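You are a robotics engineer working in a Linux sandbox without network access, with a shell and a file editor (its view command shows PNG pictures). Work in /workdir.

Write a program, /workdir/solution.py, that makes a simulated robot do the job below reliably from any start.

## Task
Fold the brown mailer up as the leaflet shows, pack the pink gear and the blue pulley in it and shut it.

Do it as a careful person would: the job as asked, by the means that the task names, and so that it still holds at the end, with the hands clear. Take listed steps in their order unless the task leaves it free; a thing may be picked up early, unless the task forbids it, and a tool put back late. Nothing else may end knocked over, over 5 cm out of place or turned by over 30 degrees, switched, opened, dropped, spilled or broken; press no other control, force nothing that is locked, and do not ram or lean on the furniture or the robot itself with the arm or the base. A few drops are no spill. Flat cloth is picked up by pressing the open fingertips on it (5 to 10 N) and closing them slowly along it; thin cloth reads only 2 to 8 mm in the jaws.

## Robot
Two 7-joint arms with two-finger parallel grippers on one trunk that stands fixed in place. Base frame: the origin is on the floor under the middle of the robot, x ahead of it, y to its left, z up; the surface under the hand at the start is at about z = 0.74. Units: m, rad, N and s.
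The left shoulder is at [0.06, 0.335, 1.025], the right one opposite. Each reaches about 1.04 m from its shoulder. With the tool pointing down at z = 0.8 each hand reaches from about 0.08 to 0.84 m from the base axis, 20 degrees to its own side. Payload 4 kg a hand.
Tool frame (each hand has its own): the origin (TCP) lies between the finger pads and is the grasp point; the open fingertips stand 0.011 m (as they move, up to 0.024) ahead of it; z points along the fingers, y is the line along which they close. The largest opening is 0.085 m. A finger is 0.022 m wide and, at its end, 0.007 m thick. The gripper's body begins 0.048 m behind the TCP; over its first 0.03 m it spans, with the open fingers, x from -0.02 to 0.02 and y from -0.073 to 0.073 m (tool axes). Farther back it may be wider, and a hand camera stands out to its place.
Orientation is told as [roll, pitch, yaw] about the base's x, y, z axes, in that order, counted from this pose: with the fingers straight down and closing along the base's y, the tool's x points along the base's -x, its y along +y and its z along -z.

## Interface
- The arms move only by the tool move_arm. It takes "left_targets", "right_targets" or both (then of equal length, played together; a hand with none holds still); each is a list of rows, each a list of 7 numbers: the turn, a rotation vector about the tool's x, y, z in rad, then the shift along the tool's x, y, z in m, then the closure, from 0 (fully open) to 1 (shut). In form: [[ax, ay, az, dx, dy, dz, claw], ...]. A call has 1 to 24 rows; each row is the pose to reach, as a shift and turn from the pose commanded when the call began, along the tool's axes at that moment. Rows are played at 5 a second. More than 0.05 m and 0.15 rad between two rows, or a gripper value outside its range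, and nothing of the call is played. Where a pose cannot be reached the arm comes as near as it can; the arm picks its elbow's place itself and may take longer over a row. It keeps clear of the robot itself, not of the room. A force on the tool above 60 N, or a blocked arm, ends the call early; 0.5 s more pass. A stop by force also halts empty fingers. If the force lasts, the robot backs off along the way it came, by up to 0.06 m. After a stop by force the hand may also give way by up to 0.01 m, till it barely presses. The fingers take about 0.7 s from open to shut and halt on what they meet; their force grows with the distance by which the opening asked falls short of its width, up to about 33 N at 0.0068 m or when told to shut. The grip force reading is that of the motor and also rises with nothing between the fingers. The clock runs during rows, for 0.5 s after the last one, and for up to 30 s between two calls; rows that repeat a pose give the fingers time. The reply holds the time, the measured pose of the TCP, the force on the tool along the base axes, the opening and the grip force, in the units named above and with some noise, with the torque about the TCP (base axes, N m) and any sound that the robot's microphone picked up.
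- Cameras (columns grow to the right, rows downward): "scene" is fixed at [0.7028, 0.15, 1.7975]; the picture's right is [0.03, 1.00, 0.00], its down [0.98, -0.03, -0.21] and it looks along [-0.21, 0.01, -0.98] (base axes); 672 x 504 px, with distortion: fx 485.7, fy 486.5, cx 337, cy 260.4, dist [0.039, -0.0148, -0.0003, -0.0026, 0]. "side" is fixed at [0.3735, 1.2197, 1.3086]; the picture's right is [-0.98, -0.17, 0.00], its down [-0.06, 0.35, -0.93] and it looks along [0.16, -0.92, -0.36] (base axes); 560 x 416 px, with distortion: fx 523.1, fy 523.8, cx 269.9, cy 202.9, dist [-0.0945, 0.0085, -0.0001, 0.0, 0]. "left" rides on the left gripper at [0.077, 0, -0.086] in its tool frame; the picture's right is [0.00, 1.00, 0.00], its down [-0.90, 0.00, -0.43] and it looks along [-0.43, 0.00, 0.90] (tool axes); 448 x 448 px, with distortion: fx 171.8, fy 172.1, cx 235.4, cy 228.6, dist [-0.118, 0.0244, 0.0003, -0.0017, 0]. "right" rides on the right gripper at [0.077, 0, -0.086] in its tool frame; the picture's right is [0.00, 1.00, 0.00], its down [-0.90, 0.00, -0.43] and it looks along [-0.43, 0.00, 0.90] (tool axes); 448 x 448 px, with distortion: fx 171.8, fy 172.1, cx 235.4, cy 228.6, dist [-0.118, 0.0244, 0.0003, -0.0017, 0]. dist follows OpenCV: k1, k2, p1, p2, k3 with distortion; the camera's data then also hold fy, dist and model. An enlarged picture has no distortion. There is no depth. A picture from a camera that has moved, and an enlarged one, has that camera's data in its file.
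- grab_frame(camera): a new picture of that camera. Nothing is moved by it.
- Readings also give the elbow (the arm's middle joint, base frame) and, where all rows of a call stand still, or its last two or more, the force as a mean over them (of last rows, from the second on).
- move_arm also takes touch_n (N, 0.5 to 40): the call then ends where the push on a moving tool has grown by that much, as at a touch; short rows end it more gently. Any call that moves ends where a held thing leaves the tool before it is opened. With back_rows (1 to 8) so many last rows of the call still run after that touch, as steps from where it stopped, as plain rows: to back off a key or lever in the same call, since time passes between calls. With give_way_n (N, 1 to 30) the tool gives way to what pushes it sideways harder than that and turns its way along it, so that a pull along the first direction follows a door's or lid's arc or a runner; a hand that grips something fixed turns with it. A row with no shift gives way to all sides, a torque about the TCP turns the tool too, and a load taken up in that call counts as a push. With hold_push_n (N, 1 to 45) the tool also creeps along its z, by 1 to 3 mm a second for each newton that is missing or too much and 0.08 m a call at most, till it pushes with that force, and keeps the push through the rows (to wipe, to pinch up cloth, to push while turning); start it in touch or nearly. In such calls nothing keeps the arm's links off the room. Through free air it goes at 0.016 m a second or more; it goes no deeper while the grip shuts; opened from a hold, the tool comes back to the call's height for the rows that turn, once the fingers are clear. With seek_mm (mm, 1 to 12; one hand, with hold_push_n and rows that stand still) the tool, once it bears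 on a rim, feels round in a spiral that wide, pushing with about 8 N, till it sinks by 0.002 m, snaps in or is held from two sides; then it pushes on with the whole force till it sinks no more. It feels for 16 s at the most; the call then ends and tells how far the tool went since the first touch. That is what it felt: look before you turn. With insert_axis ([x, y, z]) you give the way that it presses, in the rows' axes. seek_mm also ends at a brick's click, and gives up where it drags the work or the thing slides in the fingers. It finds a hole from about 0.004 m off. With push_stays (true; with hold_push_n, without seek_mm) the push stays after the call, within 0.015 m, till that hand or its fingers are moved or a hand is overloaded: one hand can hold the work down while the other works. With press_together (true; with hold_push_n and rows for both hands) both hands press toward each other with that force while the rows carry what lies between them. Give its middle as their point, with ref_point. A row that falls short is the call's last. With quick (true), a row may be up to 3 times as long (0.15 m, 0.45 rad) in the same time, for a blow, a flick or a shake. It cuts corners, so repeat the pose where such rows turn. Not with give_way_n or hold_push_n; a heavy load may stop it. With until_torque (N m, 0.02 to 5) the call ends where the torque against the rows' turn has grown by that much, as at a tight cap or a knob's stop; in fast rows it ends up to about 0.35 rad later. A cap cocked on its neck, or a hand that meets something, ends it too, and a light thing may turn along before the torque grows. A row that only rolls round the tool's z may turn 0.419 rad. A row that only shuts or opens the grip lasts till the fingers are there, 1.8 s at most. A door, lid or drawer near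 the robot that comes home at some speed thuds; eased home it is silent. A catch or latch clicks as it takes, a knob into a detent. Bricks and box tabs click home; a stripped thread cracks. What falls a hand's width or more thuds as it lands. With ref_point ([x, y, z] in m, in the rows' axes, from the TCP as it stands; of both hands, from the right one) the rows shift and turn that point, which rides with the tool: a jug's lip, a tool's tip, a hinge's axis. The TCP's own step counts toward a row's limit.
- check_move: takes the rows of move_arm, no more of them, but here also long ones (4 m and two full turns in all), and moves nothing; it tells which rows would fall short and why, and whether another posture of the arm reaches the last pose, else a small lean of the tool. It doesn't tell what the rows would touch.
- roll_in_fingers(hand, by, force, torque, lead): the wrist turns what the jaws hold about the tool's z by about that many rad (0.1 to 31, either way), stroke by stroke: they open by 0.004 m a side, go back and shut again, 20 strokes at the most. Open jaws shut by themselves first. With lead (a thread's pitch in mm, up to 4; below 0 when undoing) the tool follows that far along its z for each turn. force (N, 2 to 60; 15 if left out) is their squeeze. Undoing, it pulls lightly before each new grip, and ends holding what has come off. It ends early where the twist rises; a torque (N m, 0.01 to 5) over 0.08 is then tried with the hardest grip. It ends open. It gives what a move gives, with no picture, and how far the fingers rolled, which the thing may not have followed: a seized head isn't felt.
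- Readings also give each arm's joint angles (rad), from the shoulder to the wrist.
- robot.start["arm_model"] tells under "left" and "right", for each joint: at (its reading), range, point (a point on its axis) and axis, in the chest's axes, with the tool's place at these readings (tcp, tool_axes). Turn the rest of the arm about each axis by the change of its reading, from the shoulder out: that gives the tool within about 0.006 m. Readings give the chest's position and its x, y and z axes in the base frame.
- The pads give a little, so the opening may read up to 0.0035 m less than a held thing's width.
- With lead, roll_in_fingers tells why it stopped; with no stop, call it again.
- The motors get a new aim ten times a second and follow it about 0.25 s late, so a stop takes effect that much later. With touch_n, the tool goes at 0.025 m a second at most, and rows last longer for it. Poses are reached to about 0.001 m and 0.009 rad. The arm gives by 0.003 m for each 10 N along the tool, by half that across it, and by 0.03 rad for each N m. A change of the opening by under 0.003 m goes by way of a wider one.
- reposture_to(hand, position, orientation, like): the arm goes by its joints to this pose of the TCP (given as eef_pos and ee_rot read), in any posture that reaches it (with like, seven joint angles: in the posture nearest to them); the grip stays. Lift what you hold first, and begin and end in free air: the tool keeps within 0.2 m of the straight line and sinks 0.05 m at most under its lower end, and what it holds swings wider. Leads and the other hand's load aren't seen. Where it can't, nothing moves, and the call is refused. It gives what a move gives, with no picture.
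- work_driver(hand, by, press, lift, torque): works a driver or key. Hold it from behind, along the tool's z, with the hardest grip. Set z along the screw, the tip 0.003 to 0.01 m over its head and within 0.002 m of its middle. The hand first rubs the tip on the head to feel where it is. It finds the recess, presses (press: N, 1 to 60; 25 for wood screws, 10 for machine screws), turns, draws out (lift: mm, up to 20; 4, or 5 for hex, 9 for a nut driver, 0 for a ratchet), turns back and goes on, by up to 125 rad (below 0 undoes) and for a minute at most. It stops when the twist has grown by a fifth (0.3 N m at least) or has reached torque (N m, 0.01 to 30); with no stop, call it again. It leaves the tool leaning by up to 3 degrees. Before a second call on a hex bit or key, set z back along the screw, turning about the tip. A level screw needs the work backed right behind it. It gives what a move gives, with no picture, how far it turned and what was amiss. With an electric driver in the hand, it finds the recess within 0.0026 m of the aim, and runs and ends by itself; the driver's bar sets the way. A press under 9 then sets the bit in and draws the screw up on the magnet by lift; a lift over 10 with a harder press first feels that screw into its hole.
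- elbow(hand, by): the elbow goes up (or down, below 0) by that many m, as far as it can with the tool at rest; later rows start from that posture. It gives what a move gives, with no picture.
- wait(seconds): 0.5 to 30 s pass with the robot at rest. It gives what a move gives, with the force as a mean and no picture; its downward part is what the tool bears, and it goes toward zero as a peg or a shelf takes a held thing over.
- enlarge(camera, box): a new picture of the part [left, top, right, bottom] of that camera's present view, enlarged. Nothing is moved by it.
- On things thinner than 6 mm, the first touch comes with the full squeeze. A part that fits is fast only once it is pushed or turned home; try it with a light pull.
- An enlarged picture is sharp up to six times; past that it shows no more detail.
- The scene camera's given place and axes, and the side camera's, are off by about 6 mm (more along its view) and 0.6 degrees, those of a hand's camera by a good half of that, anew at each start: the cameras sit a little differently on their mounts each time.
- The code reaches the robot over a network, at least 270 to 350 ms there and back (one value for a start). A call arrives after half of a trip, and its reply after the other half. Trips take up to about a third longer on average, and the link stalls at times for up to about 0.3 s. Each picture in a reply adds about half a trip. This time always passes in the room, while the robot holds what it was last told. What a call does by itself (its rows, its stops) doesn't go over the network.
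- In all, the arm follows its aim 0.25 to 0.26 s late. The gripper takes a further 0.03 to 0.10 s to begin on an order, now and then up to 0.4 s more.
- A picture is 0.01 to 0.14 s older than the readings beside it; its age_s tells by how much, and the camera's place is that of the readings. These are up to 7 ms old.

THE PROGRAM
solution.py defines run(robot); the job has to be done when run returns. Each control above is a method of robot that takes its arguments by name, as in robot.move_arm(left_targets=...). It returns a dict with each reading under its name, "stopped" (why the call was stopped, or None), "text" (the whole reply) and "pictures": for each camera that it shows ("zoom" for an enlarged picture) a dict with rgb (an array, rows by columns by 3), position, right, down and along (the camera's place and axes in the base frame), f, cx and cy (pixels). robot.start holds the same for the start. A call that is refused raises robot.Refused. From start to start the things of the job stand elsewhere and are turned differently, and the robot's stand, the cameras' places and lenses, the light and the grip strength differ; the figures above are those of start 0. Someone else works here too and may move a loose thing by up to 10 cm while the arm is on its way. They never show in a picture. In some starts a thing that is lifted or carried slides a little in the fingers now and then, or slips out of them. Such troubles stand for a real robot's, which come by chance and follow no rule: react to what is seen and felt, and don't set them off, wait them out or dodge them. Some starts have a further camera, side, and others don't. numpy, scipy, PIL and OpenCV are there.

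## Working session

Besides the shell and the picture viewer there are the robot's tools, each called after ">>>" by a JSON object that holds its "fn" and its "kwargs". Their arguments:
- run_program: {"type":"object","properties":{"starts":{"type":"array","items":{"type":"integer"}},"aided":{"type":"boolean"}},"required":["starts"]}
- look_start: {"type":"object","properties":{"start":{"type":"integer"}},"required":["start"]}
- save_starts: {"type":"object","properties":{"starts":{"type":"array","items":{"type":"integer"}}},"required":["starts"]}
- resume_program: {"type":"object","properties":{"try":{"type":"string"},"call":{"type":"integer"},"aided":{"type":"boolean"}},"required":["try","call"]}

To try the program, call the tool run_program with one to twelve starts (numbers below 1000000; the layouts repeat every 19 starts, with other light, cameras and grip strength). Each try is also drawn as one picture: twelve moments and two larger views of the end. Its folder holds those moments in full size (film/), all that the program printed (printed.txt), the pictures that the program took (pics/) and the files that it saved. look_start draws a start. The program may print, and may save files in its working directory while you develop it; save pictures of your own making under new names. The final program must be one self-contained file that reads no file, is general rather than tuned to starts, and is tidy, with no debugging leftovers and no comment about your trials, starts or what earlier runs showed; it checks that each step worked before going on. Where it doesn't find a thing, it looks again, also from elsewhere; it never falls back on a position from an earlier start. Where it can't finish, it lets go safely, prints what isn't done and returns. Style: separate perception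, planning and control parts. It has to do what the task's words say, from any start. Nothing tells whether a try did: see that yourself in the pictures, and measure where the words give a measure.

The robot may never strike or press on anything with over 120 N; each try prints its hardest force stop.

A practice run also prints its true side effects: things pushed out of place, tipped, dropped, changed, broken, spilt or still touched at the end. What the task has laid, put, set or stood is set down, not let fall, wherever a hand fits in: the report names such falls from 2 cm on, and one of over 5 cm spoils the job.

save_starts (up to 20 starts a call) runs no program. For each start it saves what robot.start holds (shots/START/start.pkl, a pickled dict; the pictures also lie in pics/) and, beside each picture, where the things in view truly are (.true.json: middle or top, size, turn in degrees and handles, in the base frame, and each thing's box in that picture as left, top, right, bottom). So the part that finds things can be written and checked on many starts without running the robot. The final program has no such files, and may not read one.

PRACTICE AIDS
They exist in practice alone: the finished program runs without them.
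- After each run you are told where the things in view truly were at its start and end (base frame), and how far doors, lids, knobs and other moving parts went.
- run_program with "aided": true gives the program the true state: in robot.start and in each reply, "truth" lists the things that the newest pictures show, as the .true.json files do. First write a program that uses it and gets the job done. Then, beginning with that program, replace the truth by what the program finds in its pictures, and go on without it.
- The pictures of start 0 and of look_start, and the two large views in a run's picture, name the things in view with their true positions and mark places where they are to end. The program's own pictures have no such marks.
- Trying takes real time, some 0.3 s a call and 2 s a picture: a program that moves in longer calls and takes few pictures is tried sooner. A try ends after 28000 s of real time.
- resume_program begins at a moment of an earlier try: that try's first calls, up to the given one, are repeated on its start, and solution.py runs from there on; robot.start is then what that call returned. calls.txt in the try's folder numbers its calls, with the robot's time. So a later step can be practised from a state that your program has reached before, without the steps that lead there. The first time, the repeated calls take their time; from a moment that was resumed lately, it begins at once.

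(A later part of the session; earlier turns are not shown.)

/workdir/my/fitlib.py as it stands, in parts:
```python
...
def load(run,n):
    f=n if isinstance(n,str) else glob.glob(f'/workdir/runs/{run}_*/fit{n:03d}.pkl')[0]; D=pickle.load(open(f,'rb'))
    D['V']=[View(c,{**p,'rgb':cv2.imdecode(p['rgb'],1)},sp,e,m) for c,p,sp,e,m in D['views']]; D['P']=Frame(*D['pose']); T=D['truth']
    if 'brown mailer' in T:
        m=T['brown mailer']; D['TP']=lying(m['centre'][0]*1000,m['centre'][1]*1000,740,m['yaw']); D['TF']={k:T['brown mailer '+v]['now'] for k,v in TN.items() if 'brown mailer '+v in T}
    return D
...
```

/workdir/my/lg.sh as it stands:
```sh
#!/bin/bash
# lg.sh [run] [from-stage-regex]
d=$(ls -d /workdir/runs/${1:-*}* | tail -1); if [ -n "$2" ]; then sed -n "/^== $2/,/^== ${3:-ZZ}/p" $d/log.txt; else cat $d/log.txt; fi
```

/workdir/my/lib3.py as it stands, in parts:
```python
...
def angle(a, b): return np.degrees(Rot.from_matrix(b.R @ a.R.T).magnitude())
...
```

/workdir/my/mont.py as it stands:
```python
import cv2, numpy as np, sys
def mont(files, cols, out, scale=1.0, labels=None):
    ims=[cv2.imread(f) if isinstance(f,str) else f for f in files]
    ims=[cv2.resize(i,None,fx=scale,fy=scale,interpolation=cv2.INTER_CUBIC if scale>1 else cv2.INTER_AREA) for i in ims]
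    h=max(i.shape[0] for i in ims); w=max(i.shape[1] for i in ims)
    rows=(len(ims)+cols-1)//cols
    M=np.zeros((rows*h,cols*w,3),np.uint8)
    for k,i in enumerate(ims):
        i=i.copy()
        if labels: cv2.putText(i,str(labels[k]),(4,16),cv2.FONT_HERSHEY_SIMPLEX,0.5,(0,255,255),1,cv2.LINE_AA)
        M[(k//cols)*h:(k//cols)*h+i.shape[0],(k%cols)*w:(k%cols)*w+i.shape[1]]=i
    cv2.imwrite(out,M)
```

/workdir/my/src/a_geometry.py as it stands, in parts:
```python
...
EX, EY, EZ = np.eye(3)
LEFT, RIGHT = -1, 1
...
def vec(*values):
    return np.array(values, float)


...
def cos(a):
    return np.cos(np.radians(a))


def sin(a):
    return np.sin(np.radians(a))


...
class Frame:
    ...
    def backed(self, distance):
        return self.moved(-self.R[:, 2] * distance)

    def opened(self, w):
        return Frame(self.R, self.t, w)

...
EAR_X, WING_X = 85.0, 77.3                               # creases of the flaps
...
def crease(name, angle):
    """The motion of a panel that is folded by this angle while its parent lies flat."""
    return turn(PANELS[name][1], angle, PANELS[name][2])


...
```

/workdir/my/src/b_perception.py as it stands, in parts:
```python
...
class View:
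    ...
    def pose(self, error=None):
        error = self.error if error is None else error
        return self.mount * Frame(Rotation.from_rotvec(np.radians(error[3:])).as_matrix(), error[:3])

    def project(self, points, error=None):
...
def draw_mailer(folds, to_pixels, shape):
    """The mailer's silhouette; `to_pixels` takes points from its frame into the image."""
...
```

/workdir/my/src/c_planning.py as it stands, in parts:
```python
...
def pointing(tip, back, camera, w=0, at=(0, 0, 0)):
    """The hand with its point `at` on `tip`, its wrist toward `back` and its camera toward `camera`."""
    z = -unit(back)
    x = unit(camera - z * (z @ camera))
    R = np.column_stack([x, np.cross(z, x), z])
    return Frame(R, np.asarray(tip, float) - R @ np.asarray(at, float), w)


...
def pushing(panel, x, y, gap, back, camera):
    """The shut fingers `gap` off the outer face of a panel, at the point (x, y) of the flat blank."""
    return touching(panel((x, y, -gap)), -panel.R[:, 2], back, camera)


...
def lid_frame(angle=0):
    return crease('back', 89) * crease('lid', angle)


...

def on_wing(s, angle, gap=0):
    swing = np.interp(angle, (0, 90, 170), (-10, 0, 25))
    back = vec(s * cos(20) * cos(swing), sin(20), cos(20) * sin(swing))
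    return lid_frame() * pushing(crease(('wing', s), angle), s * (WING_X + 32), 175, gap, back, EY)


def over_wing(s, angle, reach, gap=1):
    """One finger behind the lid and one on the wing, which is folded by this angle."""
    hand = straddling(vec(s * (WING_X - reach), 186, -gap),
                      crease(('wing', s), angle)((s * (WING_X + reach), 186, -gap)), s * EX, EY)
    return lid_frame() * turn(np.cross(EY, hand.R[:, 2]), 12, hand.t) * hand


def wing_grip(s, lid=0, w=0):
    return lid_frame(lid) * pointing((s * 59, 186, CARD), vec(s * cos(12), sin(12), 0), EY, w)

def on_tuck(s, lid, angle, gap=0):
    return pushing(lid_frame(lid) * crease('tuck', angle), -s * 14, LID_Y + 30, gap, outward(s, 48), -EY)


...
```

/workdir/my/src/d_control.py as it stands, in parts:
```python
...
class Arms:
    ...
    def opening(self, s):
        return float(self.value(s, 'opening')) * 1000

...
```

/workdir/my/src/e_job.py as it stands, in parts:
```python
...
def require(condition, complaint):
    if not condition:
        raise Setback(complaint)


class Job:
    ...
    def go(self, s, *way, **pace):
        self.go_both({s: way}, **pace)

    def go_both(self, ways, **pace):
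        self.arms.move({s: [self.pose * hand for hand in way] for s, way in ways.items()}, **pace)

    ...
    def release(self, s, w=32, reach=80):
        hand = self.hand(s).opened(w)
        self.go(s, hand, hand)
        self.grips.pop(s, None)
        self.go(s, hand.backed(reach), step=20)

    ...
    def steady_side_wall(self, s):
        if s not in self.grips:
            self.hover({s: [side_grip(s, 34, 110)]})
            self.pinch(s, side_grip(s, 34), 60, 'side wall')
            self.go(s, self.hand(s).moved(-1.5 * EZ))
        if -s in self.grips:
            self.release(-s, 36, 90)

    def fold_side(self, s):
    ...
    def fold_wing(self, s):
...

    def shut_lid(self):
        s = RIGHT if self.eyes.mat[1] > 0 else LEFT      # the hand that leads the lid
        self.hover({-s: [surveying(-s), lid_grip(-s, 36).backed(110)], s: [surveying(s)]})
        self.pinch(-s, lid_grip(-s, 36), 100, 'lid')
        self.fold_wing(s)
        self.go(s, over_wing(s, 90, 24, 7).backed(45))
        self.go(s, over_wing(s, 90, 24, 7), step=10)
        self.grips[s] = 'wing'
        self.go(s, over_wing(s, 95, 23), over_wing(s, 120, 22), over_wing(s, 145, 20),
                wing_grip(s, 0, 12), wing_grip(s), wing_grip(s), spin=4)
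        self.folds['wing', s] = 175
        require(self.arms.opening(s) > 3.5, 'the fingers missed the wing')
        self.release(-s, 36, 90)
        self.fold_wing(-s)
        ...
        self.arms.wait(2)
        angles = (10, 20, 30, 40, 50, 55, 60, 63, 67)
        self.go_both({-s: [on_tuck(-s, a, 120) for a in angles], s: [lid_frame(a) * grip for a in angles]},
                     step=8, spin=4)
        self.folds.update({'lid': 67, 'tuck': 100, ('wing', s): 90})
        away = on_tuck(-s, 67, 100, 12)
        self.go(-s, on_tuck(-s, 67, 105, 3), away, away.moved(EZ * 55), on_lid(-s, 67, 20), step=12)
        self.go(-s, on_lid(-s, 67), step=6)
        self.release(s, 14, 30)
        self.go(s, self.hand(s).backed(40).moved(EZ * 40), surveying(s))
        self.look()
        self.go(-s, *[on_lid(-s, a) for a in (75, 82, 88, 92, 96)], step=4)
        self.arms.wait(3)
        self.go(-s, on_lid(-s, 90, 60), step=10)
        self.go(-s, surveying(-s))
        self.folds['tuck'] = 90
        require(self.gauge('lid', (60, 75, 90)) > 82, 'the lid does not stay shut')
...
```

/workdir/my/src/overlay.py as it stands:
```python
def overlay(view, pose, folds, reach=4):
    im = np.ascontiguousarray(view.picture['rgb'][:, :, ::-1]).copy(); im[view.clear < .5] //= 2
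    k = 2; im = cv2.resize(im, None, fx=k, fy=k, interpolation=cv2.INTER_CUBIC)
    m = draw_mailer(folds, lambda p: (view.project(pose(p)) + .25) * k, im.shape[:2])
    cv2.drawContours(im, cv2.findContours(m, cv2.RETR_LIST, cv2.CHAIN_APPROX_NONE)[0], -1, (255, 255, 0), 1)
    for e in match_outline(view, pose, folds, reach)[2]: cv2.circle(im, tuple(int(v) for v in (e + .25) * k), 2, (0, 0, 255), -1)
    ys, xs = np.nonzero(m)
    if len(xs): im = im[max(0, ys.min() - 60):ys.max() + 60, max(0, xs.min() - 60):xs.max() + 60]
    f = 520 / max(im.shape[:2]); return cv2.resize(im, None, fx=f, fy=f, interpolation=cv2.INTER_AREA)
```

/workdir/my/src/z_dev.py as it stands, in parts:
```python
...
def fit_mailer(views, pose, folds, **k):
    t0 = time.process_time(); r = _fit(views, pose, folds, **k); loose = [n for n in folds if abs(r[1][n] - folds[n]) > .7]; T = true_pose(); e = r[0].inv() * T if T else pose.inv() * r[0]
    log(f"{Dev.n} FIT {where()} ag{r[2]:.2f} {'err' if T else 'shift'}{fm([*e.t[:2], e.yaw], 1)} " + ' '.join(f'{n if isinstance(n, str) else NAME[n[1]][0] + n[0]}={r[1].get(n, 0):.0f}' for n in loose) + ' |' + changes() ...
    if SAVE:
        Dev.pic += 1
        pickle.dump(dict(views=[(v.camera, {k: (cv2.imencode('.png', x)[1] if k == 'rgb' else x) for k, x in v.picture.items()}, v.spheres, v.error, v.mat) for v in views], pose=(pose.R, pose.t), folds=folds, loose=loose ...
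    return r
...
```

```bash
cd /workdir/my && for s in 8 7 3 11; do echo "#### $s"; sed -n '/== 8/,$p' ../runs/063_start$s/log.txt | head -28 | cut -c1-150; done
```

```text
#### 8
== 8 shut the lid call 308 t=541 first=1 pose [474 13 740 -90] mat[452 12 740]
309 shut_lid:512>hover:117 l[-162 56 174]w35.9 r[200 -26 150]
312 FIT shut_lid:512>hover:118 ag0.99 err[0.5 -2.7 0.1] front=87 |
313 shut_lid:513>pinch:48 l[-152 56 169]w35.9 m[1 -3 0]
314 shut_lid:513>pinch:49 l[-61 54 128]w35.9 m[1 -3 0]
315 shut_lid:513>pinch:52 l[-62 54 127]w2.9 m[0 -4 0] l=3
316 shut_lid:514>fold_wing:502 r[182 90 148] m[0 -4 0]
317 shut_lid:514>fold_wing:503 r[109 77 121] m[0 -4 0]
318 shut_lid:514>fold_wing:504 r[57 22 115]j56=0.3,0.02 m[0 -3 0] rlw=130
319 shut_lid:514>fold_wing:505 r[47 35 115]j56=0.3,-0.32 rlw=157
321 shut_lid:514>fold_wing:507 r[132 17 132] m[1 -3 0] rlw=91 gear[-39 20 12]
  note: the right forearm leant on something, up to 6 N
322 shut_lid:515 r[101 77 145]w46.3 m[1 -3 0]
323 shut_lid:516 r[70 46 135]w46.3 m[0 -3 0]
324 shut_lid:518 r[59 52 135]w5.5 m[0 -4 -1] rlw=172 pull[30 17 12]
325 shut_lid:522>release:60 l[-62 55 127]w36.1 m[0 -4 -1]
326 shut_lid:522>release:62 l[-144 55 166]w36.1 m[0 -4 -1]
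327 shut_lid:523>fold_wing:502 l[-183 90 150] m[-1 -4 -1]
328 shut_lid:523>fold_wing:503 l[-109 78 121] m[-1 -4 -2]
329 shut_lid:523>fold_wing:504 l[-58 22 115]j56=-0.2,0.09 m[1 -5 -1] llw=130
330 shut_lid:523>fold_wing:505 l[-47 35 115]j56=-0.2,-0.22 m[-2 -1 -3] llw=152 gear[-39 19 11]
332 shut_lid:523>fold_wing:507 l[-132 19 132] m[-3 -1 -4] llw=88
333 shut_lid:524 l[-280 34 240] m[-3 -1 -4]
334 shut_lid:526>carry_mai:67 r[13 53 135]w5.5 m[-50 0 -3] gear[-39 19 12] pull[29 16 12]
335 shut_lid:527 l[-40 87 238] m[-3 0 -4]
338 FIT shut_lid:528 ag0.98 err[0.5 -4.1 -0.4] front=89 back=89 |
339 shut_lid:530 l[13 88 193] m[0 -4 0]
340 shut_lid:531 l[19 18 158]F[0 1 7] m[3 -10 4] tf=111 gear[-39 18 12] pull[29 15 12]
#### 7
== 8 shut the lid call 312 t=580 first=-1 pose [476 11 740 -90] mat[548 12 740]
313 shut_lid:512>hover:117 l[-161 56 174]w36.2 r[200 -24 150]
316 FIT shut_lid:512>hover:118 ag0.97 err[1.2 -0.1 -0.2] front=90 |
317 shut_lid:513>pinch:48 l[-151 55 170]w36.2
318 shut_lid:513>pinch:49 l[-62 55 128]w36.2
319 shut_lid:513>pinch:52 l[-61 55 128]w2.8 m[0 -3 0] l=3 gear[-39 21 11] pull[30 18 11]
320 shut_lid:514>fold_wing:502 r[183 91 148] m[0 -3 0]
321 shut_lid:514>fold_wing:503 r[110 77 120] m[0 -3 0]
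322 shut_lid:514>fold_wing:504 r[59 22 116]j56=-0.3,0.04 m[-1 -3 0] rlw=127
323 shut_lid:514>fold_wing:505 lF[-3 0 4] r[48 35 115]F[2 -1 1]j56=-0.3,-0.31 rlw=155
325 shut_lid:514>fold_wing:507 r[132 19 132] m[0 -3 0] rlw=90
326 shut_lid:515 lF[0 1 4] r[101 78 144]w45.8 m[0 -3 0]
327 shut_lid:516 lF[0 0 4] r[70 44 135]w45.8 m[0 -3 0]
328 shut_lid:518 r[59 52 135]w5.8 m[0 -3 0] rlw=172
329 shut_lid:522>release:60 l[-62 55 128]w36.5 m[-1 -3 0]
330 shut_lid:522>release:62 l[-142 54 166]w36.5 m[-1 -3 0]
331 shut_lid:523>fold_wing:502 l[-182 88 147] m[-1 -3 -1]
332 shut_lid:523>fold_wing:503 l[-110 76 120] m[-1 -3 -1]
333 shut_lid:523>fold_wing:504 l[-56 22 115]j56=0.1,0.09 m[0 -3 0] llw=133
334 shut_lid:523>fold_wing:505 l[-46 36 114]j56=0.1,-0.23 m[-2 -1 -2] llw=156 gear[-39 21 12]
336 shut_lid:523>fold_wing:507 l[-132 18 133] m[-2 -1 -2] llw=90
337 shut_lid:524 l[-280 34 240] m[-2 -1 -2]
338 shut_lid:526>carry_mai:67 r[13 52 136]w5.8 m[-48 -2 -2] gear[-40 21 12] pull[29 18 12]
339 shut_lid:527 l[-40 88 239] m[0 -1 -2]
342 FIT shut_lid:528 ag0.96 err[1.1 0.1 -0.1] back=88 lwing=90 |
343 shut_lid:530 l[12 84 192]
344 shut_lid:531 l[19 17 159]F[1 2 5] m[2 -5 3] tf=107 gear[-39 21 12] pull[30 17 12]
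346 shut_lid:534 l[13 -51 72]F[3 -5 2] r[58 -11 93]F[-2 5 0]w5.8j56=0.7,-0.09 m[0 8 -2] l=63 gear[-39 18 13] pull[30 16 13]
#### 3
== 8 shut the lid call 296 t=502 first=1 pose [475 -84 740 -90] mat[500 -84 740]
297 shut_lid:512>hover:117 l[-200 -26 151] r[162 54 175]w36.2
300 FIT shut_lid:512>hover:118 ag0.99 err[-0.1 -0.1 0.1]  |
301 shut_lid:513>pinch:48 r[152 54 171]w36.2
302 shut_lid:513>pinch:49 r[61 53 128]w36.2
303 shut_lid:513>pinch:52 r[61 52 128]w2.5 m[1 -5 0] l=3 gear[-39 24 11] pull[30 18 11]
304 shut_lid:514>fold_wing:502 l[-183 90 149] m[1 -5 0]
305 shut_lid:514>fold_wing:503 l[-108 76 122] m[1 -5 0]
306 shut_lid:514>fold_wing:504 l[-57 22 116]j56=-0.1,-0.15 m[2 -4 0] llw=131
307 shut_lid:514>fold_wing:505 l[-47 35 115]j56=-0.2,-0.47 m[0 -4 -1] llw=159
309 shut_lid:514>fold_wing:507 l[-131 18 132] m[0 -5 0] llw=91
310 shut_lid:515 l[-100 77 145]w46.3 m[1 -5 0]
311 shut_lid:516 l[-69 46 136]w46.3 m[1 -5 0]
312 shut_lid:518 l[-59 51 136]w5.6 m[0 -5 0] llw=172 pull[31 15 12]
313 shut_lid:522>release:60 r[62 53 127]w36.1 m[1 -6 0] gear[-39 22 12]
314 shut_lid:522>release:62 r[144 54 165]w36.1 m[1 -6 0]
315 shut_lid:523>fold_wing:502 r[184 91 147] m[1 -5 1]
316 shut_lid:523>fold_wing:503 r[110 75 121] m[1 -5 1]
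317 shut_lid:523>fold_wing:504 r[58 21 115] m[0 -6 0] rlw=132
318 shut_lid:523>fold_wing:505 r[48 34 114]j56=0.2,-0.00 m[3 -3 2] rlw=155 pull[30 15 12]
320 shut_lid:523>fold_wing:507 r[133 17 132] m[3 -3 2] rlw=90
321 shut_lid:524 r[281 34 240] m[3 -3 2]
322 shut_lid:526>carry_mai:67 l[-84 52 137]w5.6 m[-21 -1 3] gear[-39 20 12] pull[30 14 12]
323 shut_lid:527 r[38 86 239] m[3 -1 3]
326 FIT shut_lid:528 ag0.98 err[1.0 -1.0 0.8] front=85 back=88 rwing=84 |
327 shut_lid:530 r[-14 88 192]
328 shut_lid:531 r[-19 17 159]F[-1 1 6] m[-2 -8 -3] tf=108 gear[-38 20 12] pull[31 15 12]
330 shut_lid:534 l[-59 -12 93]F[1 4 -1]w5.6j56=0.8,-0.09 r[-13 -49 72]F[-1 -3 2] m[0 9 2] l=64 gear[-39 17 13] pull[30 10 12]
#### 11
== 8 shut the lid call 311 t=547 first=-1 pose [476 -88 740 -90] mat[452 -88 740]
312 shut_lid:512>hover:117 l[-201 -25 150] r[162 55 175]w35.8
315 FIT shut_lid:512>hover:118 ag0.98 err[0 -1.5 -0.1]  |
316 shut_lid:513>pinch:48 r[152 55 170]w35.8
317 shut_lid:513>pinch:49 r[62 54 127]w35.8
318 shut_lid:513>pinch:52 r[62 54 128]F[0 0 2]w3.0 m[1 -4 0] l=3 pull[29 17 11]
319 shut_lid:514>fold_wing:502 l[-184 90 148] m[1 -4 0]
320 shut_lid:514>fold_wing:503 l[-110 77 122] m[1 -4 0]
321 shut_lid:514>fold_wing:504 l[-58 22 116]j56=-0.0,-0.18 m[2 -4 0] llw=129 gear[-40 24 12]
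322 shut_lid:514>fold_wing:505 l[-48 36 116]j56=-0.0,-0.49 llw=155
324 shut_lid:514>fold_wing:507 l[-133 18 133] m[1 -4 0] llw=90
  note: the left forearm leant on something, up to 8 N
325 shut_lid:515 l[-102 77 145]w46.0 m[1 -4 0]
326 shut_lid:516 l[-70 46 136]w46.0 m[1 -4 0]
327 shut_lid:518 l[-60 53 137]w5.4 m[2 -5 0] llw=172
328 shut_lid:522>release:60 r[62 54 128]w36.1 m[2 -5 0]
329 shut_lid:522>release:62 r[144 55 166]w36.1 m[2 -5 0]
330 shut_lid:523>fold_wing:502 r[183 91 148] m[2 -5 0]
331 shut_lid:523>fold_wing:503 r[109 76 121] m[2 -5 1]
332 shut_lid:523>fold_wing:504 lF[-24 5 3] r[68 21 115]F[23 -4 2] m[-35 -16 -18] l=1 rlw=20 gear[-39 22 12] pull[29 12 12]
333 shut_lid:523>fold_wing:505 lF[-23 4 4] r[62 37 115]F[18 -3 4]j56=0.1,0.05 m[-36 -16 -14] tilt5 l=5 rlw=40 gear[-41 22 16]t5 pull[26 14 16]t6
335 shut_lid:523>fold_wing:507 r[132 18 133] m[2 -7 -2] l=2 rlw=38 gear[-44 21 11] pull[25 9 11]
336 shut_lid:524 r[280 35 240] m[3 -7 -1]
337 shut_lid:526>carry_mai:67 l[-87 52 137]F[1 -1 3]w4.9 m[-18 1 4] gear[-45 22 12] pull[24 10 12]
338 shut_lid:527 r[39 86 238] m[10 2 4]
341 FIT shut_lid:528 ag0.81 err[0.4 -1.0 -0.5] back=87 rwing=92 |
342 shut_lid:530 r[-13 87 191]
343 shut_lid:531 r[-18 17 160]F[1 2 9] m[-11 -15 -10] tf=113 gear[-43 22 12] pull[24 8 12]
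```

```bash
cd /workdir/my && cat > t1.py <<'E'
import pickle,glob,sys
for s in (3,7,8,9,11):
    d=f'/workdir/runs/063_start{s}'
    f=open(d+'/states.pkl','rb'); S=[]
    while f.peek(1): S.append(pickle.load(f))
    n8=pickle.load(open(d+'/state8.pkl','rb'))[1]['n']
    for x in S:
        if x['n']==n8+20:
            print(s,{''.join(w[0] for w in n.split()[2:]):round(t['now'],1) for n,t in x['truth'].items() if 'now' in t and n.startswith('brown')}, x['truth']['brown mailer']['centre'], x['truth']['brown mailer']['tilt']); break
E
python3 t1.py; ls ../runs/063_start9 | head -30; ls ../runs/063_start9/film
```

```text
3 {'llw': 172.0, 'lbe': 89.4, 'rfe': 89.4, 'liw': 95.5, 'lwt': 83.8, 'low': 89.5, 'l': 2.5, 'rwt': 87.3, 'riw': 92.0, 'fw': 85.9, 'row': 89.5, 'rbe': 89.4, 'rlw': -0.2, 'bw': 85.6, 'tf': 0.1, 'lfe': 89.4} [0.47, -0.085, 0.742] 0
7 {'fw': 89.5, 'riw': 90.0, 'rwt': 89.4, 'lfe': 89.4, 'rfe': 89.4, 'row': 89.5, 'rbe': 89.4, 'rlw': 172.0, 'l': 2.2, 'bw': 86.3, 'tf': -0.0, 'llw': 0.2, 'lbe': 89.4, 'low': 89.5, 'lwt': 83.9, 'liw': 95.4} [0.473, 0.013, 0.742] 0
8 {'llw': 0.9, 'tf': 0.1, 'l': 2.5, 'riw': 92.5, 'lbe': 89.4, 'rwt': 86.8, 'bw': 85.8, 'row': 89.5, 'rfe': 89.4, 'liw': 93.0, 'rlw': 172.0, 'fw': 90.1, 'low': 89.5, 'rbe': 89.4, 'lwt': 86.3, 'lfe': 89.4} [0.471, 0.015, 0.742] 0
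9 {'tf': 0.3, 'lfe': 89.4, 'l': 2.7, 'rlw': 0.1, 'fw': 85.8, 'llw': 172.0, 'low': 89.5, 'rfe': 89.4, 'row': 89.5, 'rwt': 83.6, 'riw': 95.6, 'liw': 96.3, 'lwt': 83.0, 'lbe': 89.4, 'bw': 85.4, 'rbe': 89.4} [0.468, -0.043, 0.742] 0
11 {'rbe': 89.4, 'rlw': 0.0, 'rwt': 87.4, 'riw': 91.9, 'row': 89.5, 'liw': 96.9, 'lwt': 82.3, 'lbe': 89.4, 'bw': 85.6, 'low': 89.5, 'l': 2.7, 'llw': 172.0, 'lfe': 89.4, 'tf': 0.1, 'rfe': 89.4, 'fw': 85.7} [0.471, -0.09, 0.742] 0
calls.txt
film
film.png
fit005.pkl
fit008.pkl
fit046.pkl
fit054.pkl
fit062.pkl
fit065.pkl
fit083.pkl
fit088.pkl
fit100.pkl
fit116.pkl
fit122.pkl
fit136.pkl
fit149.pkl
fit158.pkl
fit166.pkl
fit179.pkl
fit183.pkl
fit195.pkl
fit209.pkl
fit222.pkl
fit231.pkl
fit244.pkl
fit250.pkl
fit263.pkl
fit271.pkl
fit275.pkl
fit288.pkl
00_0s.png
01_47s.png
02_81s.png
03_153s.png
04_269s.png
05_354s.png
06_412s.png
07_477s.png
08_524s.png
09_611s.png
10_652s.png
11_711s.png
```

```bash
cd /workdir/my && cat > c2.py <<'E'
import cv2
def shot(tag,cams=('right','left','scene')):
    for c in cams:
        p=job.eyes.robot.grab_frame(camera=c)['pictures'][c]; cv2.imwrite(f'{tag}_{c}.png',p['rgb'][...,::-1])
s=RIGHT
for a in (0,10,20,30,40,50,60):
    job.go(s,on_wing(s,a),step=10)
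    if a in (20,40,60): shot(f'w{a}',('right','left'))
E
python3 build.py run=063_start11 call=331 stage=8 code=c2.py
```

```text
resume 063_start11 call 331
```

>>> {"fn": "resume_program", "kwargs": {"try": "063_start11", "call": 331, "aided": true}}

```text
start 11: the program ran to its end; ended at 612 s after 13 calls; force stops 0; side effects: mailer lid is still touched; mailer left dust is still touched; mailer right dust is still touched; picture: runs/064_start11/film.png
truly, at the start (base frame, m): brown mailer middle [0.411, -0.061, 0.741], turned -100.0 degrees; pink gear middle [0.571, 0.196, 0.748], turned 41.0 degrees; brown mailer inside top [0.414, -0.062, 0.743], turned -100.0 degrees; blue pulley middle [0.483, -0.286, 0.748], turned 120.0 degrees; brown mailer right back ear middle [0.471, -0.181, 0.741], turned to 0.0 degrees (shut 90.0, open 0.0); brown mailer right lid wing middle [0.553, -0.187, 0.741], turned to 0.0 degrees (shut 90.0, open 0.0); brown mailer right wall top middle [0.384, -0.211, 0.741], turned to -0.0 degrees (shut 90.0, open 0.0); brown mailer right inner wall middle [0.378, -0.244, 0.741], turned to -0.0 degrees (shut 90.0, open 0.0); brown mailer right outer wall middle [0.39, -0.178, 0.741], turned to -0.0 degrees (shut 90.0, open 0.0); brown mailer left inner wall middle [0.443, 0.122, 0.741], turned to -0.0 degrees (shut 90.0, open 0.0); brown mailer left wall top middle [0.437, 0.09, 0.741], turned to -0.0 degrees (shut 90.0, open 0.0); brown mailer left back ear middle [0.509, 0.031, 0.741], turned to 0.0 degrees (shut 90.0, open 0.0); brown mailer back wall middle [0.491, -0.075, 0.741], turned to -0.0 degrees (shut 90.0, open 0.0); brown mailer left outer wall middle [0.431, 0.056, 0.741], turned to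 -0.0 degrees (shut 90.0, open 0.0); brown mailer lid middle [0.57, -0.089, 0.741], turned to -0.0 degrees (shut 90.0, open 0.0); brown mailer left lid wing middle [0.588, 0.008, 0.741], turned to 0.0 degrees (shut 90.0, open 0.0)
truly, at the end (base frame, m): brown mailer middle [0.459, -0.081, 0.741], turned -98.0 degrees; pink gear middle [0.487, -0.044, 0.751], turned 3.0 degrees; brown mailer inside top [0.463, -0.082, 0.743], turned -98.0 degrees; blue pulley middle [0.47, -0.111, 0.751], turned 144.0 degrees; brown mailer right lid wing middle [0.499, -0.187, 0.852], turned to 8.8 degrees (shut 90.0, open 0.0); brown mailer left lid wing middle [0.522, -0.035, 0.852], turned to 172.0 degrees (shut 90.0, open 0.0); brown mailer lid middle [0.517, -0.09, 0.852], turned to 1.5 degrees (shut 90.0, open 0.0); brown mailer left wall top middle [0.471, 0.003, 0.803], turned to 82.3 degrees (shut 90.0, open 0.0); brown mailer tuck flap middle [0.521, -0.09, 0.929], turned to 0.1 degrees (shut 90.0, open 0.0); brown mailer right wall top middle [0.447, -0.165, 0.803], turned to 87.4 degrees (shut 90.0, open 0.0); brown mailer right back ear middle [0.477, -0.17, 0.772], turned to 89.4 degrees (shut 90.0, open 0.0); brown mailer left back ear middle [0.502, -0.001, 0.772], turned to 89.4 degrees (shut 90.0, open 0.0); brown mailer right outer wall middle [0.446, -0.169, 0.772], turned to 89.5 degrees (shut 90.0, open 0.0); brown mailer right inner wall middle [0.447, -0.162, 0.773], turned to 91.9 degrees (shut 90.0, open 0.0); brown mailer left inner wall middle [0.471, 0.0, 0.774], turned to 96.9 degrees (shut 90.0, open 0.0); brown mailer left outer wall middle [0.472, 0.007, 0.772], turned to 89.5 degrees (shut 90.0, open 0.0)
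truly, parts that move: brown mailer right back ear turns from 90 (shut) to 0 (open) degrees: 0 at the start, -0.4 to 145.7 on the way, 89.4 at the end; brown mailer right lid wing turns from 90 (shut) to 0 (open) degrees: 0 at the start, -1 to 9.9 on the way, 8.8 at the end; brown mailer right wall top turns from 90 (shut) to 0 (open) degrees: -0 at the start, -0 to 98.2 on the way, 87.4 at the end; brown mailer right inner wall turns from 90 (shut) to 0 (open) degrees: -0 at the start, -1 to 108.9 on the way, 91.9 at the end; brown mailer right outer wall turns from 90 (shut) to 0 (open) degrees: -0 at the start, -0 to 90.4 on the way, 89.5 at the end; brown mailer left inner wall turns from 90 (shut) to 0 (open) degrees: -0 at the start, -0.3 to 106.4 on the way, 96.9 at the end; brown mailer left wall top turns from 90 (shut) to 0 (open) degrees: -0 at the start, -0 to 97.1 on the way, 82.3 at the end; brown mailer left back ear turns from 90 (shut) to 0 (open) degrees: 0 at the start, -1 to 144.6 on the way, 89.4 at the end
```

```bash
cd /workdir/my && cat ../runs/064_start11/log.txt; ls ../runs/064_start11; python3 - <<'E'
import cv2,numpy as np
d='/workdir/runs/064_start11/'
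a=[cv2.imread(d+f'w{k}_{c}.png') for k in (20,60) for c in ('right','left')]
cv2.imwrite('/workdir/my/m1.png',np.vstack([np.hstack(a[:2]),np.hstack(a[2:])]))
E
```

```text
332  r[109 63 122] m[2 -6 0] rlw=2 pull[29 16 12]
333  r[110 57 120] m[1 -7 -1] rlw=6 gear[-40 23 11]
334  r[110 52 116] m[0 -9 -2] pull[28 16 11]
337  r[109 47 114] m[-1 -10 -3] rlw=10
338  r[106 43 115] m[-3 -13 -5] gear[-40 23 12] pull[29 16 12]
341  r[103 38 115]F[1 2 1] m[-5 -15 -7] pull[28 16 12]
342  r[98 35 115]F[0 2 -1] m[-7 -17 -8] gear[-41 23 12] pull[28 14 12]
calls.txt
film
film.png
log.txt
pics
printed.txt
solution.py
states.pkl
w20_left.png
w20_right.png
w40_left.png
w40_right.png
w60_left.png
w60_right.png
```

View /workdir/my/m1.png

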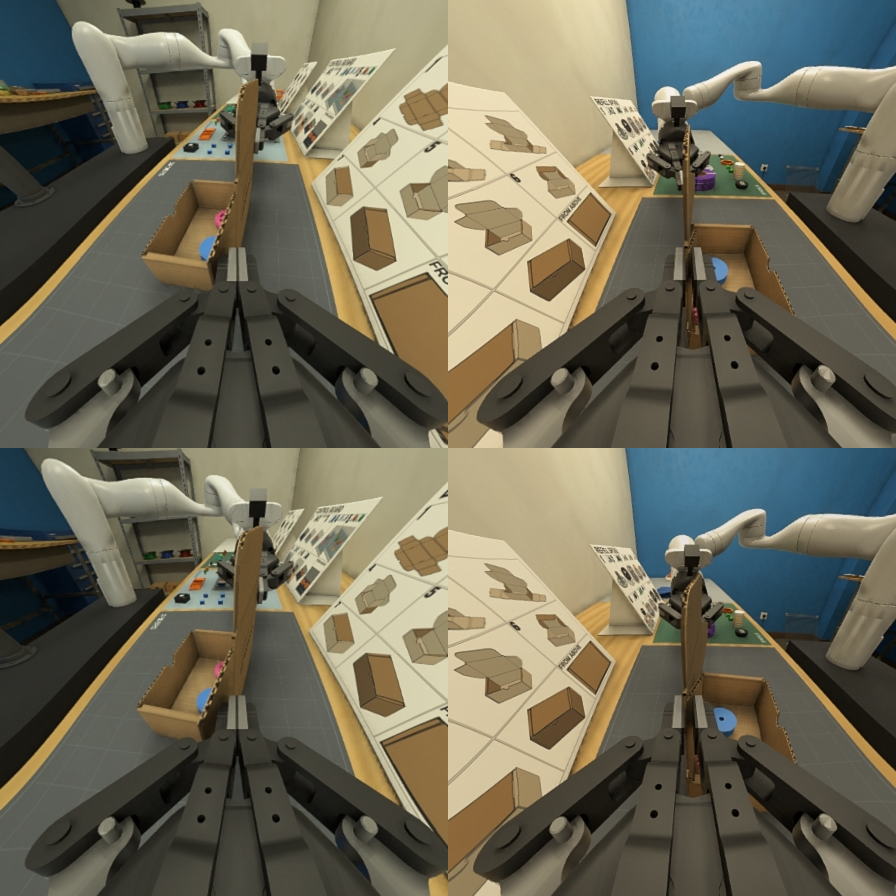

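```bash
cd /workdir/my && python3 - <<'E'
import re
p='src/c_planning.py'; s=open(p).read()
a=s.index('def on_wing('); b=s.index('def on_tuck(')
s=s[:a]+'''def on_wing(s, angle, gap=0):
    swing, reach = np.interp(angle, (0, 90, 170), (-10, 0, 25)), np.interp(angle, (30, 90), (43, 32))
    back = vec(s * cos(20) * cos(swing), sin(20), cos(20) * sin(swing))
    return lid_frame() * pushing(crease(('wing', s), angle), s * (WING_X + reach), 175, gap, back, EY)


def over_wing(s, lid, angle, gap=0):
    """One finger behind the lid and one on the wing, which is folded by this angle."""
    x, y, front = crease(('wing', s), angle)((s * (WING_X + 30), 186, -gap))
    rear = -2 - gap / 2
    return lid_frame(lid) * pointing((x, y, (front + rear) / 2), vec(s * cos(12), sin(12), 0), EY, front - rear)


'''+s[b:]
open(p,'w').write(s)
p='src/e_job.py'; s=open(p).read()
a=s.index("        self.go(s, over_wing(s, 90, 24, 7).backed(45))"); b=s.index("        self.release(-s, 36, 90)\n        self.fold_wing(-s)")
s=s[:a]+'''        self.clamp_wings(0, s)
'''+s[b:]
s=s.replace('''    def shut_lid(self):''','''    def clamp_wings(self, lid, *sides):
        """Pinch folded wings flat against the lid."""
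        self.go_both({s: [over_wing(s, lid, 85, 10).backed(45), over_wing(s, lid, 85, 10)] for s in sides}, step=15)
        self.grips.update({s: 'wing' for s in sides})
        self.go_both({s: [over_wing(s, lid, a) for a in range(92, 173, 10)] + [over_wing(s, lid, 172).opened(0)] * 2
                      for s in sides}, step=5)
        self.folds.update({('wing', s): 172 for s in sides})
        require(all(self.arms.opening(s) > 3.5 for s in sides), 'the fingers missed the wing')

    def shut_lid(self):''')
s=s.replace("self.release(s, 14, 30)","self.release(s, 14, 42)")
open(p,'w').write(s)
E
python3 build.py run=063_start11 stage=8
```

```text
resume 063_start11 call 311
```

>>> {"fn": "resume_program", "kwargs": {"try": "063_start11", "call": 311, "aided": true}}

```text
start 11: the program ran to its end; ended at 667 s after 52 calls; force stops 0; side effects: none; picture: runs/065_start11/film.png
truly, at the start (base frame, m): brown mailer middle [0.411, -0.061, 0.741], turned -100.0 degrees; pink gear middle [0.571, 0.196, 0.748], turned 41.0 degrees; brown mailer inside top [0.414, -0.062, 0.743], turned -100.0 degrees; blue pulley middle [0.483, -0.286, 0.748], turned 120.0 degrees; brown mailer right back ear middle [0.471, -0.181, 0.741], turned to 0.0 degrees (shut 90.0, open 0.0); brown mailer right lid wing middle [0.553, -0.187, 0.741], turned to 0.0 degrees (shut 90.0, open 0.0); brown mailer right wall top middle [0.384, -0.211, 0.741], turned to -0.0 degrees (shut 90.0, open 0.0); brown mailer right inner wall middle [0.378, -0.244, 0.741], turned to -0.0 degrees (shut 90.0, open 0.0); brown mailer right outer wall middle [0.39, -0.178, 0.741], turned to -0.0 degrees (shut 90.0, open 0.0); brown mailer left inner wall middle [0.443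, 0.122, 0.741], turned to -0.0 degrees (shut 90.0, open 0.0); brown mailer left wall top middle [0.437, 0.09, 0.741], turned to -0.0 degrees (shut 90.0, open 0.0); brown mailer left back ear middle [0.509, 0.031, 0.741], turned to 0.0 degrees (shut 90.0, open 0.0); brown mailer back wall middle [0.491, -0.075, 0.741], turned to -0.0 degrees (shut 90.0, open 0.0); brown mailer left outer wall middle [0.431, 0.056, 0.741], turned to -0.0 degrees (shut 90.0, open 0.0); brown mailer lid middle [0.57, -0.089, 0.741], turned to -0.0 degrees (shut 90.0, open 0.0); brown mailer left lid wing middle [0.588, 0.008, 0.741], turned to 0.0 degrees (shut 90.0, open 0.0)
truly, at the end (base frame, m): brown mailer middle [0.47, -0.063, 0.741], turned -88.0 degrees; pink gear middle [0.488, -0.021, 0.751], turned 12.0 degrees; brown mailer inside top [0.474, -0.063, 0.743], turned -88.0 degrees; blue pulley middle [0.48, -0.092, 0.751], turned 153.0 degrees; heat sink middle [0.37, 0.285, 0.746], turned -85.0 degrees; heat sink middle [0.43, 0.285, 0.746], turned -93.0 degrees; heat sink middle [0.37, 0.345, 0.746], turned -98.0 degrees; heat sink middle [0.43, 0.345, 0.746], turned -76.0 degrees; cooling fan middle [0.295, 0.315, 0.75], turned -100.0 degrees; wireless module middle [0.495, 0.345, 0.746], turned -83.0 degrees; refill coil middle [0.48, -0.505, 0.761], turned -90.0 degrees; humidity meter middle [0.33, -0.49, 0.748], turned -90.0 degrees; brown mailer right wall top middle [0.473, -0.148, 0.803], turned to 87.2 degrees (shut 90.0, open 0.0); desiccant pod middle [0.32, -0.58, 0.768], turned -90.0 degrees; brown mailer right front ear middle [0.44, -0.149, 0.773], turned to 89.4 degrees (shut 90.0, open 0.0); brown mailer right outer wall middle [0.473, -0.152, 0.772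], turned to 89.5 degrees (shut 90.0, open 0.0)
truly, parts that move: brown mailer right back ear turns from 90 (shut) to 0 (open) degrees: 0 at the start, -0.4 to 145.7 on the way, 89.5 at the end; brown mailer right lid wing turns from 90 (shut) to 0 (open) degrees: 0 at the start, -0.9 to 152.8 on the way, 89 at the end; brown mailer right wall top turns from 90 (shut) to 0 (open) degrees: -0 at the start, -0 to 98.2 on the way, 87.2 at the end; brown mailer right inner wall turns from 90 (shut) to 0 (open) degrees: -0 at the start, -1 to 108.9 on the way, 92.2 at the end; brown mailer right outer wall turns from 90 (shut) to 0 (open) degrees: -0 at the start, -0 to 90.4 on the way, 89.5 at the end; brown mailer left inner wall turns from 90 (shut) to 0 (open) degrees: -0 at the start, -0.3 to 106.4 on the way, 96.6 at the end; brown mailer left wall top turns from 90 (shut) to 0 (open) degrees: -0 at the start, -0 to 97.1 on the way, 82.7 at the end; brown mailer left back ear turns from 90 (shut) to 0 (open) degrees: 0 at the start, -1 to 144.6 on the way, 89.5 at the end
finished
```

```bash
cd /workdir/my && ./lg.sh | cut -c1-170
```

```text
== 8 shut the lid call 311 t=548 first=-1 pose [476 -88 740 -90] mat[452 -88 740]
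312 shut_lid:521>hover:117 l[-201 -25 150] r[162 55 174]w36.0
315 FIT shut_lid:521>hover:118 ag0.98 err[-0.1 -1.5 -0.2]  |
316 shut_lid:522>pinch:48 r[152 55 170]w36.0
317 shut_lid:522>pinch:49 r[61 53 127]w36.0
318 shut_lid:522>pinch:52 r[62 54 128]w3.2 m[2 -4 1] l=4 gear[-40 24 12] pull[28 16 12]
319 shut_lid:523>fold_wing:502 l[-195 90 149] m[2 -4 0]
320 shut_lid:523>fold_wing:503 l[-121 77 122] m[2 -4 0]
321 shut_lid:523>fold_wing:504 l[-59 22 116]F[-2 0 -1]j56=-0.0,-0.17 m[3 -4 1] llw=128
322 shut_lid:523>fold_wing:505 l[-48 36 116]F[-2 -1 0]j56=-0.0,-0.49 m[1 -3 -1] llw=156
324 shut_lid:523>fold_wing:507 l[-133 17 133] m[1 -4 0] llw=90
325 shut_lid:524>clamp_win:512 l[-92 43 137]w37.6 m[2 -4 0]
326 shut_lid:524>clamp_win:514 l[-48 53 137]F[-1 -3 0]w6.9 m[2 -3 0] llw=172
327 shut_lid:525>release:60 r[62 54 127]w36.0 m[3 -2 1]
328 shut_lid:525>release:62 r[145 54 167]w36.0 m[3 -2 1]
329 shut_lid:526>fold_wing:502 r[194 90 149] m[3 -2 1]
330 shut_lid:526>fold_wing:503 r[120 75 121] m[3 -2 1]
331 shut_lid:526>fold_wing:504 r[58 21 115] rlw=129
332 shut_lid:526>fold_wing:505 r[47 35 115]j56=0.1,0.03 m[4 0 2] rlw=153
334 shut_lid:526>fold_wing:507 r[131 17 132] m[4 -1 2] rlw=88
335 shut_lid:527 r[280 35 240] m[4 -1 2]
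336 shut_lid:529>carry_mai:67 l[-76 54 137]w6.9 m[-24 -1 2] gear[-40 22 12] pull[28 13 12]
337 shut_lid:530 r[38 85 238] m[5 -1 2]
340 FIT shut_lid:531 ag0.94 err[0.2 -2.0 -0.2] back=88 rwing=90 |
341 shut_lid:533 r[-14 87 193]
342 shut_lid:534 r[-19 17 159]F[-1 1 6] m[-2 -5 -2] tf=106 gear[-41 21 12] pull[28 12 12]
344 shut_lid:537 l[-51 -12 93]F[2 4 -1]w6.9j56=0.7,-0.13 r[-13 -50 72]F[-3 -5 3] m[0 8 2] lwt=83 l=64 gear[-41 19 12] pull[28 9 12]
345 shut_lid:541 r[-7 -1 119] m[0 6 1] bw=91 fw=83 tf=99 pull[28 9 12]
346 shut_lid:542 r[-6 -8 101]F[0 0 2] m[0 6 1]
347 shut_lid:543>release:60 l[-51 -14 92]w14.4j56=0.7,-0.09 m[0 4 1] llw=163 gear[-41 18 11]
348 shut_lid:543>release:62 l[-92 -22 98]w14.4j56=0.8,0.02 m[-2 3 0] llw=104 pull[28 9 11]
349 shut_lid:544 l[-201 -25 150] m[-2 3 0]
352 FIT shut_lid:545 ag0.98 err[-0.3 -1.8 -0.5] front=84 back=92 lwing=89 lid=63 tuck=103 |
353 shut_lid:546 r[-7 -30 62]F[1 2 5] m[-1 -11 -1] l=91 tf=88 gear[-41 19 11] pull[29 10 11]
355 shut_lid:548 r[-6 -25 129] m[-1 -11 -1]
356 shut_lid:549 r[200 -26 151] m[-1 -11 -1]
359 FIT shut_lid:551>gauge:111 ag0.99 err[0 -0.9 -0.2] lid=87 tuck=88 |
360 withdraw:579>let_go:76 l[-229 -20 202]
361 withdraw:580>stand_by:82 l[-352 -59 249]w59.6
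362 withdraw:579>let_go:76 r[231 -13 201]
363 withdraw:580>stand_by:82 r[309 -82 250]w60.0
== end call 363 t=666
```

```bash
cd /workdir/my && cat fitlib.py | head -50; ls ../runs/063_start{9,11,3,7,8}/fit3[2-4]*.pkl ../runs/065_start11/fit*
```

```text
import sys,glob,pickle,time; sys.path.insert(0,'/workdir/my')
exec(''.join(open('/workdir/my/src/'+n).read()+'\n' for n in('a_geometry.py','b_perception.py','c_planning.py','overlay.py')))
from mont import mont
np.set_printoptions(precision=1,suppress=True,linewidth=200)
TN={'front':'front wall','back':'back wall','lid':'lid','tuck':'tuck flap'}
for s in SIDES:
    for k,v in {'front ear':'front ear','back ear':'back ear','wing':'lid wing','outer':'outer wall','top':'wall top','inner':'inner wall'}.items(): TN[k,s]=NAME[s]+' '+v
def load(run,n):
    f=n if isinstance(n,str) else glob.glob(f'/workdir/runs/{run}_*/fit{n:03d}.pkl')[0]; D=pickle.load(open(f,'rb'))
    D['V']=[View(c,{**p,'rgb':cv2.imdecode(p['rgb'],1)},sp,e,m) for c,p,sp,e,m in D['views']]; D['P']=Frame(*D['pose']); T=D['truth']
    if 'brown mailer' in T:
        m=T['brown mailer']; D['TP']=lying(m['centre'][0]*1000,m['centre'][1]*1000,740,m['yaw']); D['TF']={k:T['brown mailer '+v]['now'] for k,v in TN.items() if 'brown mailer '+v in T}
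    return D
if __name__=='__main__':
    ims=[]
    for n in sys.argv[2:]:
        D=load(sys.argv[1],int(n)); p,f,ag,_=fit_mailer(D['V'],D['P'],D['folds']); print(n,D['where'],round(ag,2),{k:round(v) for k,v in f.items()},'true',{k:round(v) for k,v in D.get('TF',{}).items() if abs(v)>2})
        ims+=[overlay(v,p,f) for v in D['V']]
    mont(ims,3,'/workdir/my/m1.png',1)
../runs/063_start11/fit341.pkl
../runs/063_start3/fit326.pkl
../runs/063_start3/fit338.pkl
../runs/063_start3/fit345.pkl
../runs/063_start7/fit342.pkl
../runs/063_start8/fit338.pkl
../runs/063_start9/fit326.pkl
../runs/063_start9/fit338.pkl
../runs/063_start9/fit345.pkl
../runs/065_start11/fit315.pkl
../runs/065_start11/fit340.pkl
../runs/065_start11/fit352.pkl
../runs/065_start11/fit359.pkl
```

```bash
cd /workdir/my && cat > t2.py <<'E'
from fitlib import *
def scores(views,pose,choices):
    out=np.zeros((len(views),len(choices)))
    for j,view in enumerate(views):
        pixel = np.linalg.norm(pose.t - view.mount.t) / view.picture['f']
        ev=(2*view.card-1)*view.clear*pixel**2
        for i,f in enumerate(choices): out[j,i]=(draw_mailer(f,lambda p:view.project(pose(p)),ev.shape)*ev).sum()
    return out-out[:,:1]
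ims=[]
for f,k in (('063_start11/fit341',1),('063_start9/fit326',1),('063_start3/fit326',1),('063_start7/fit342',-1),('063_start8/fit338',-1),('065_start11/fit340',1)):
    D=load(0,f'/workdir/runs/{f}.pkl'); p,fo,ag,_=fit_mailer(D['V'],D['P'],D['folds'])
    print(f,D['TF']['wing',k],scores(D['V'],p,[{**fo,('wing',k):a} for a in (87,60,30,0)]).round().tolist())
    if f in('063_start11/fit341','065_start11/fit340'): ims+=[overlay(v,p,fo) for v in D['V']]
mont(ims,3,'m1.png',1)
E
python3 t2.py
```

```text
063_start11/fit341 37.5 [[0.0, 586.0, 1006.0, -123.0], [0.0, 632.0, 853.0, 171.0], [0.0, -57.0, 319.0, -3721.0]]
063_start9/fit326 30.2 [[0.0, 68.0, 1145.0, 217.0], [0.0, 534.0, 1618.0, 609.0], [0.0, -300.0, 3032.0, -2912.0]]
063_start3/fit326 89.5 [[0.0, -749.0, -1399.0, -1376.0], [0.0, -885.0, -2056.0, -2814.0], [0.0, -31.0, -2465.0, -4759.0]]
063_start7/fit342 90.3 [[0.0, -670.0, -946.0, -857.0], [0.0, -10.0, -1733.0, -4240.0], [0.0, -823.0, -1912.0, -2674.0]]
063_start8/fit338 87.8 [[0.0, -664.0, -1129.0, -1162.0], [0.0, -73.0, -2229.0, -4569.0], [0.0, -775.0, -2003.0, -2884.0]]
065_start11/fit340 87.9 [[0.0, -987.0, -1612.0, -1657.0], [0.0, -935.0, -2068.0, -2760.0], [0.0, -116.0, -2868.0, -5228.0]]
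```

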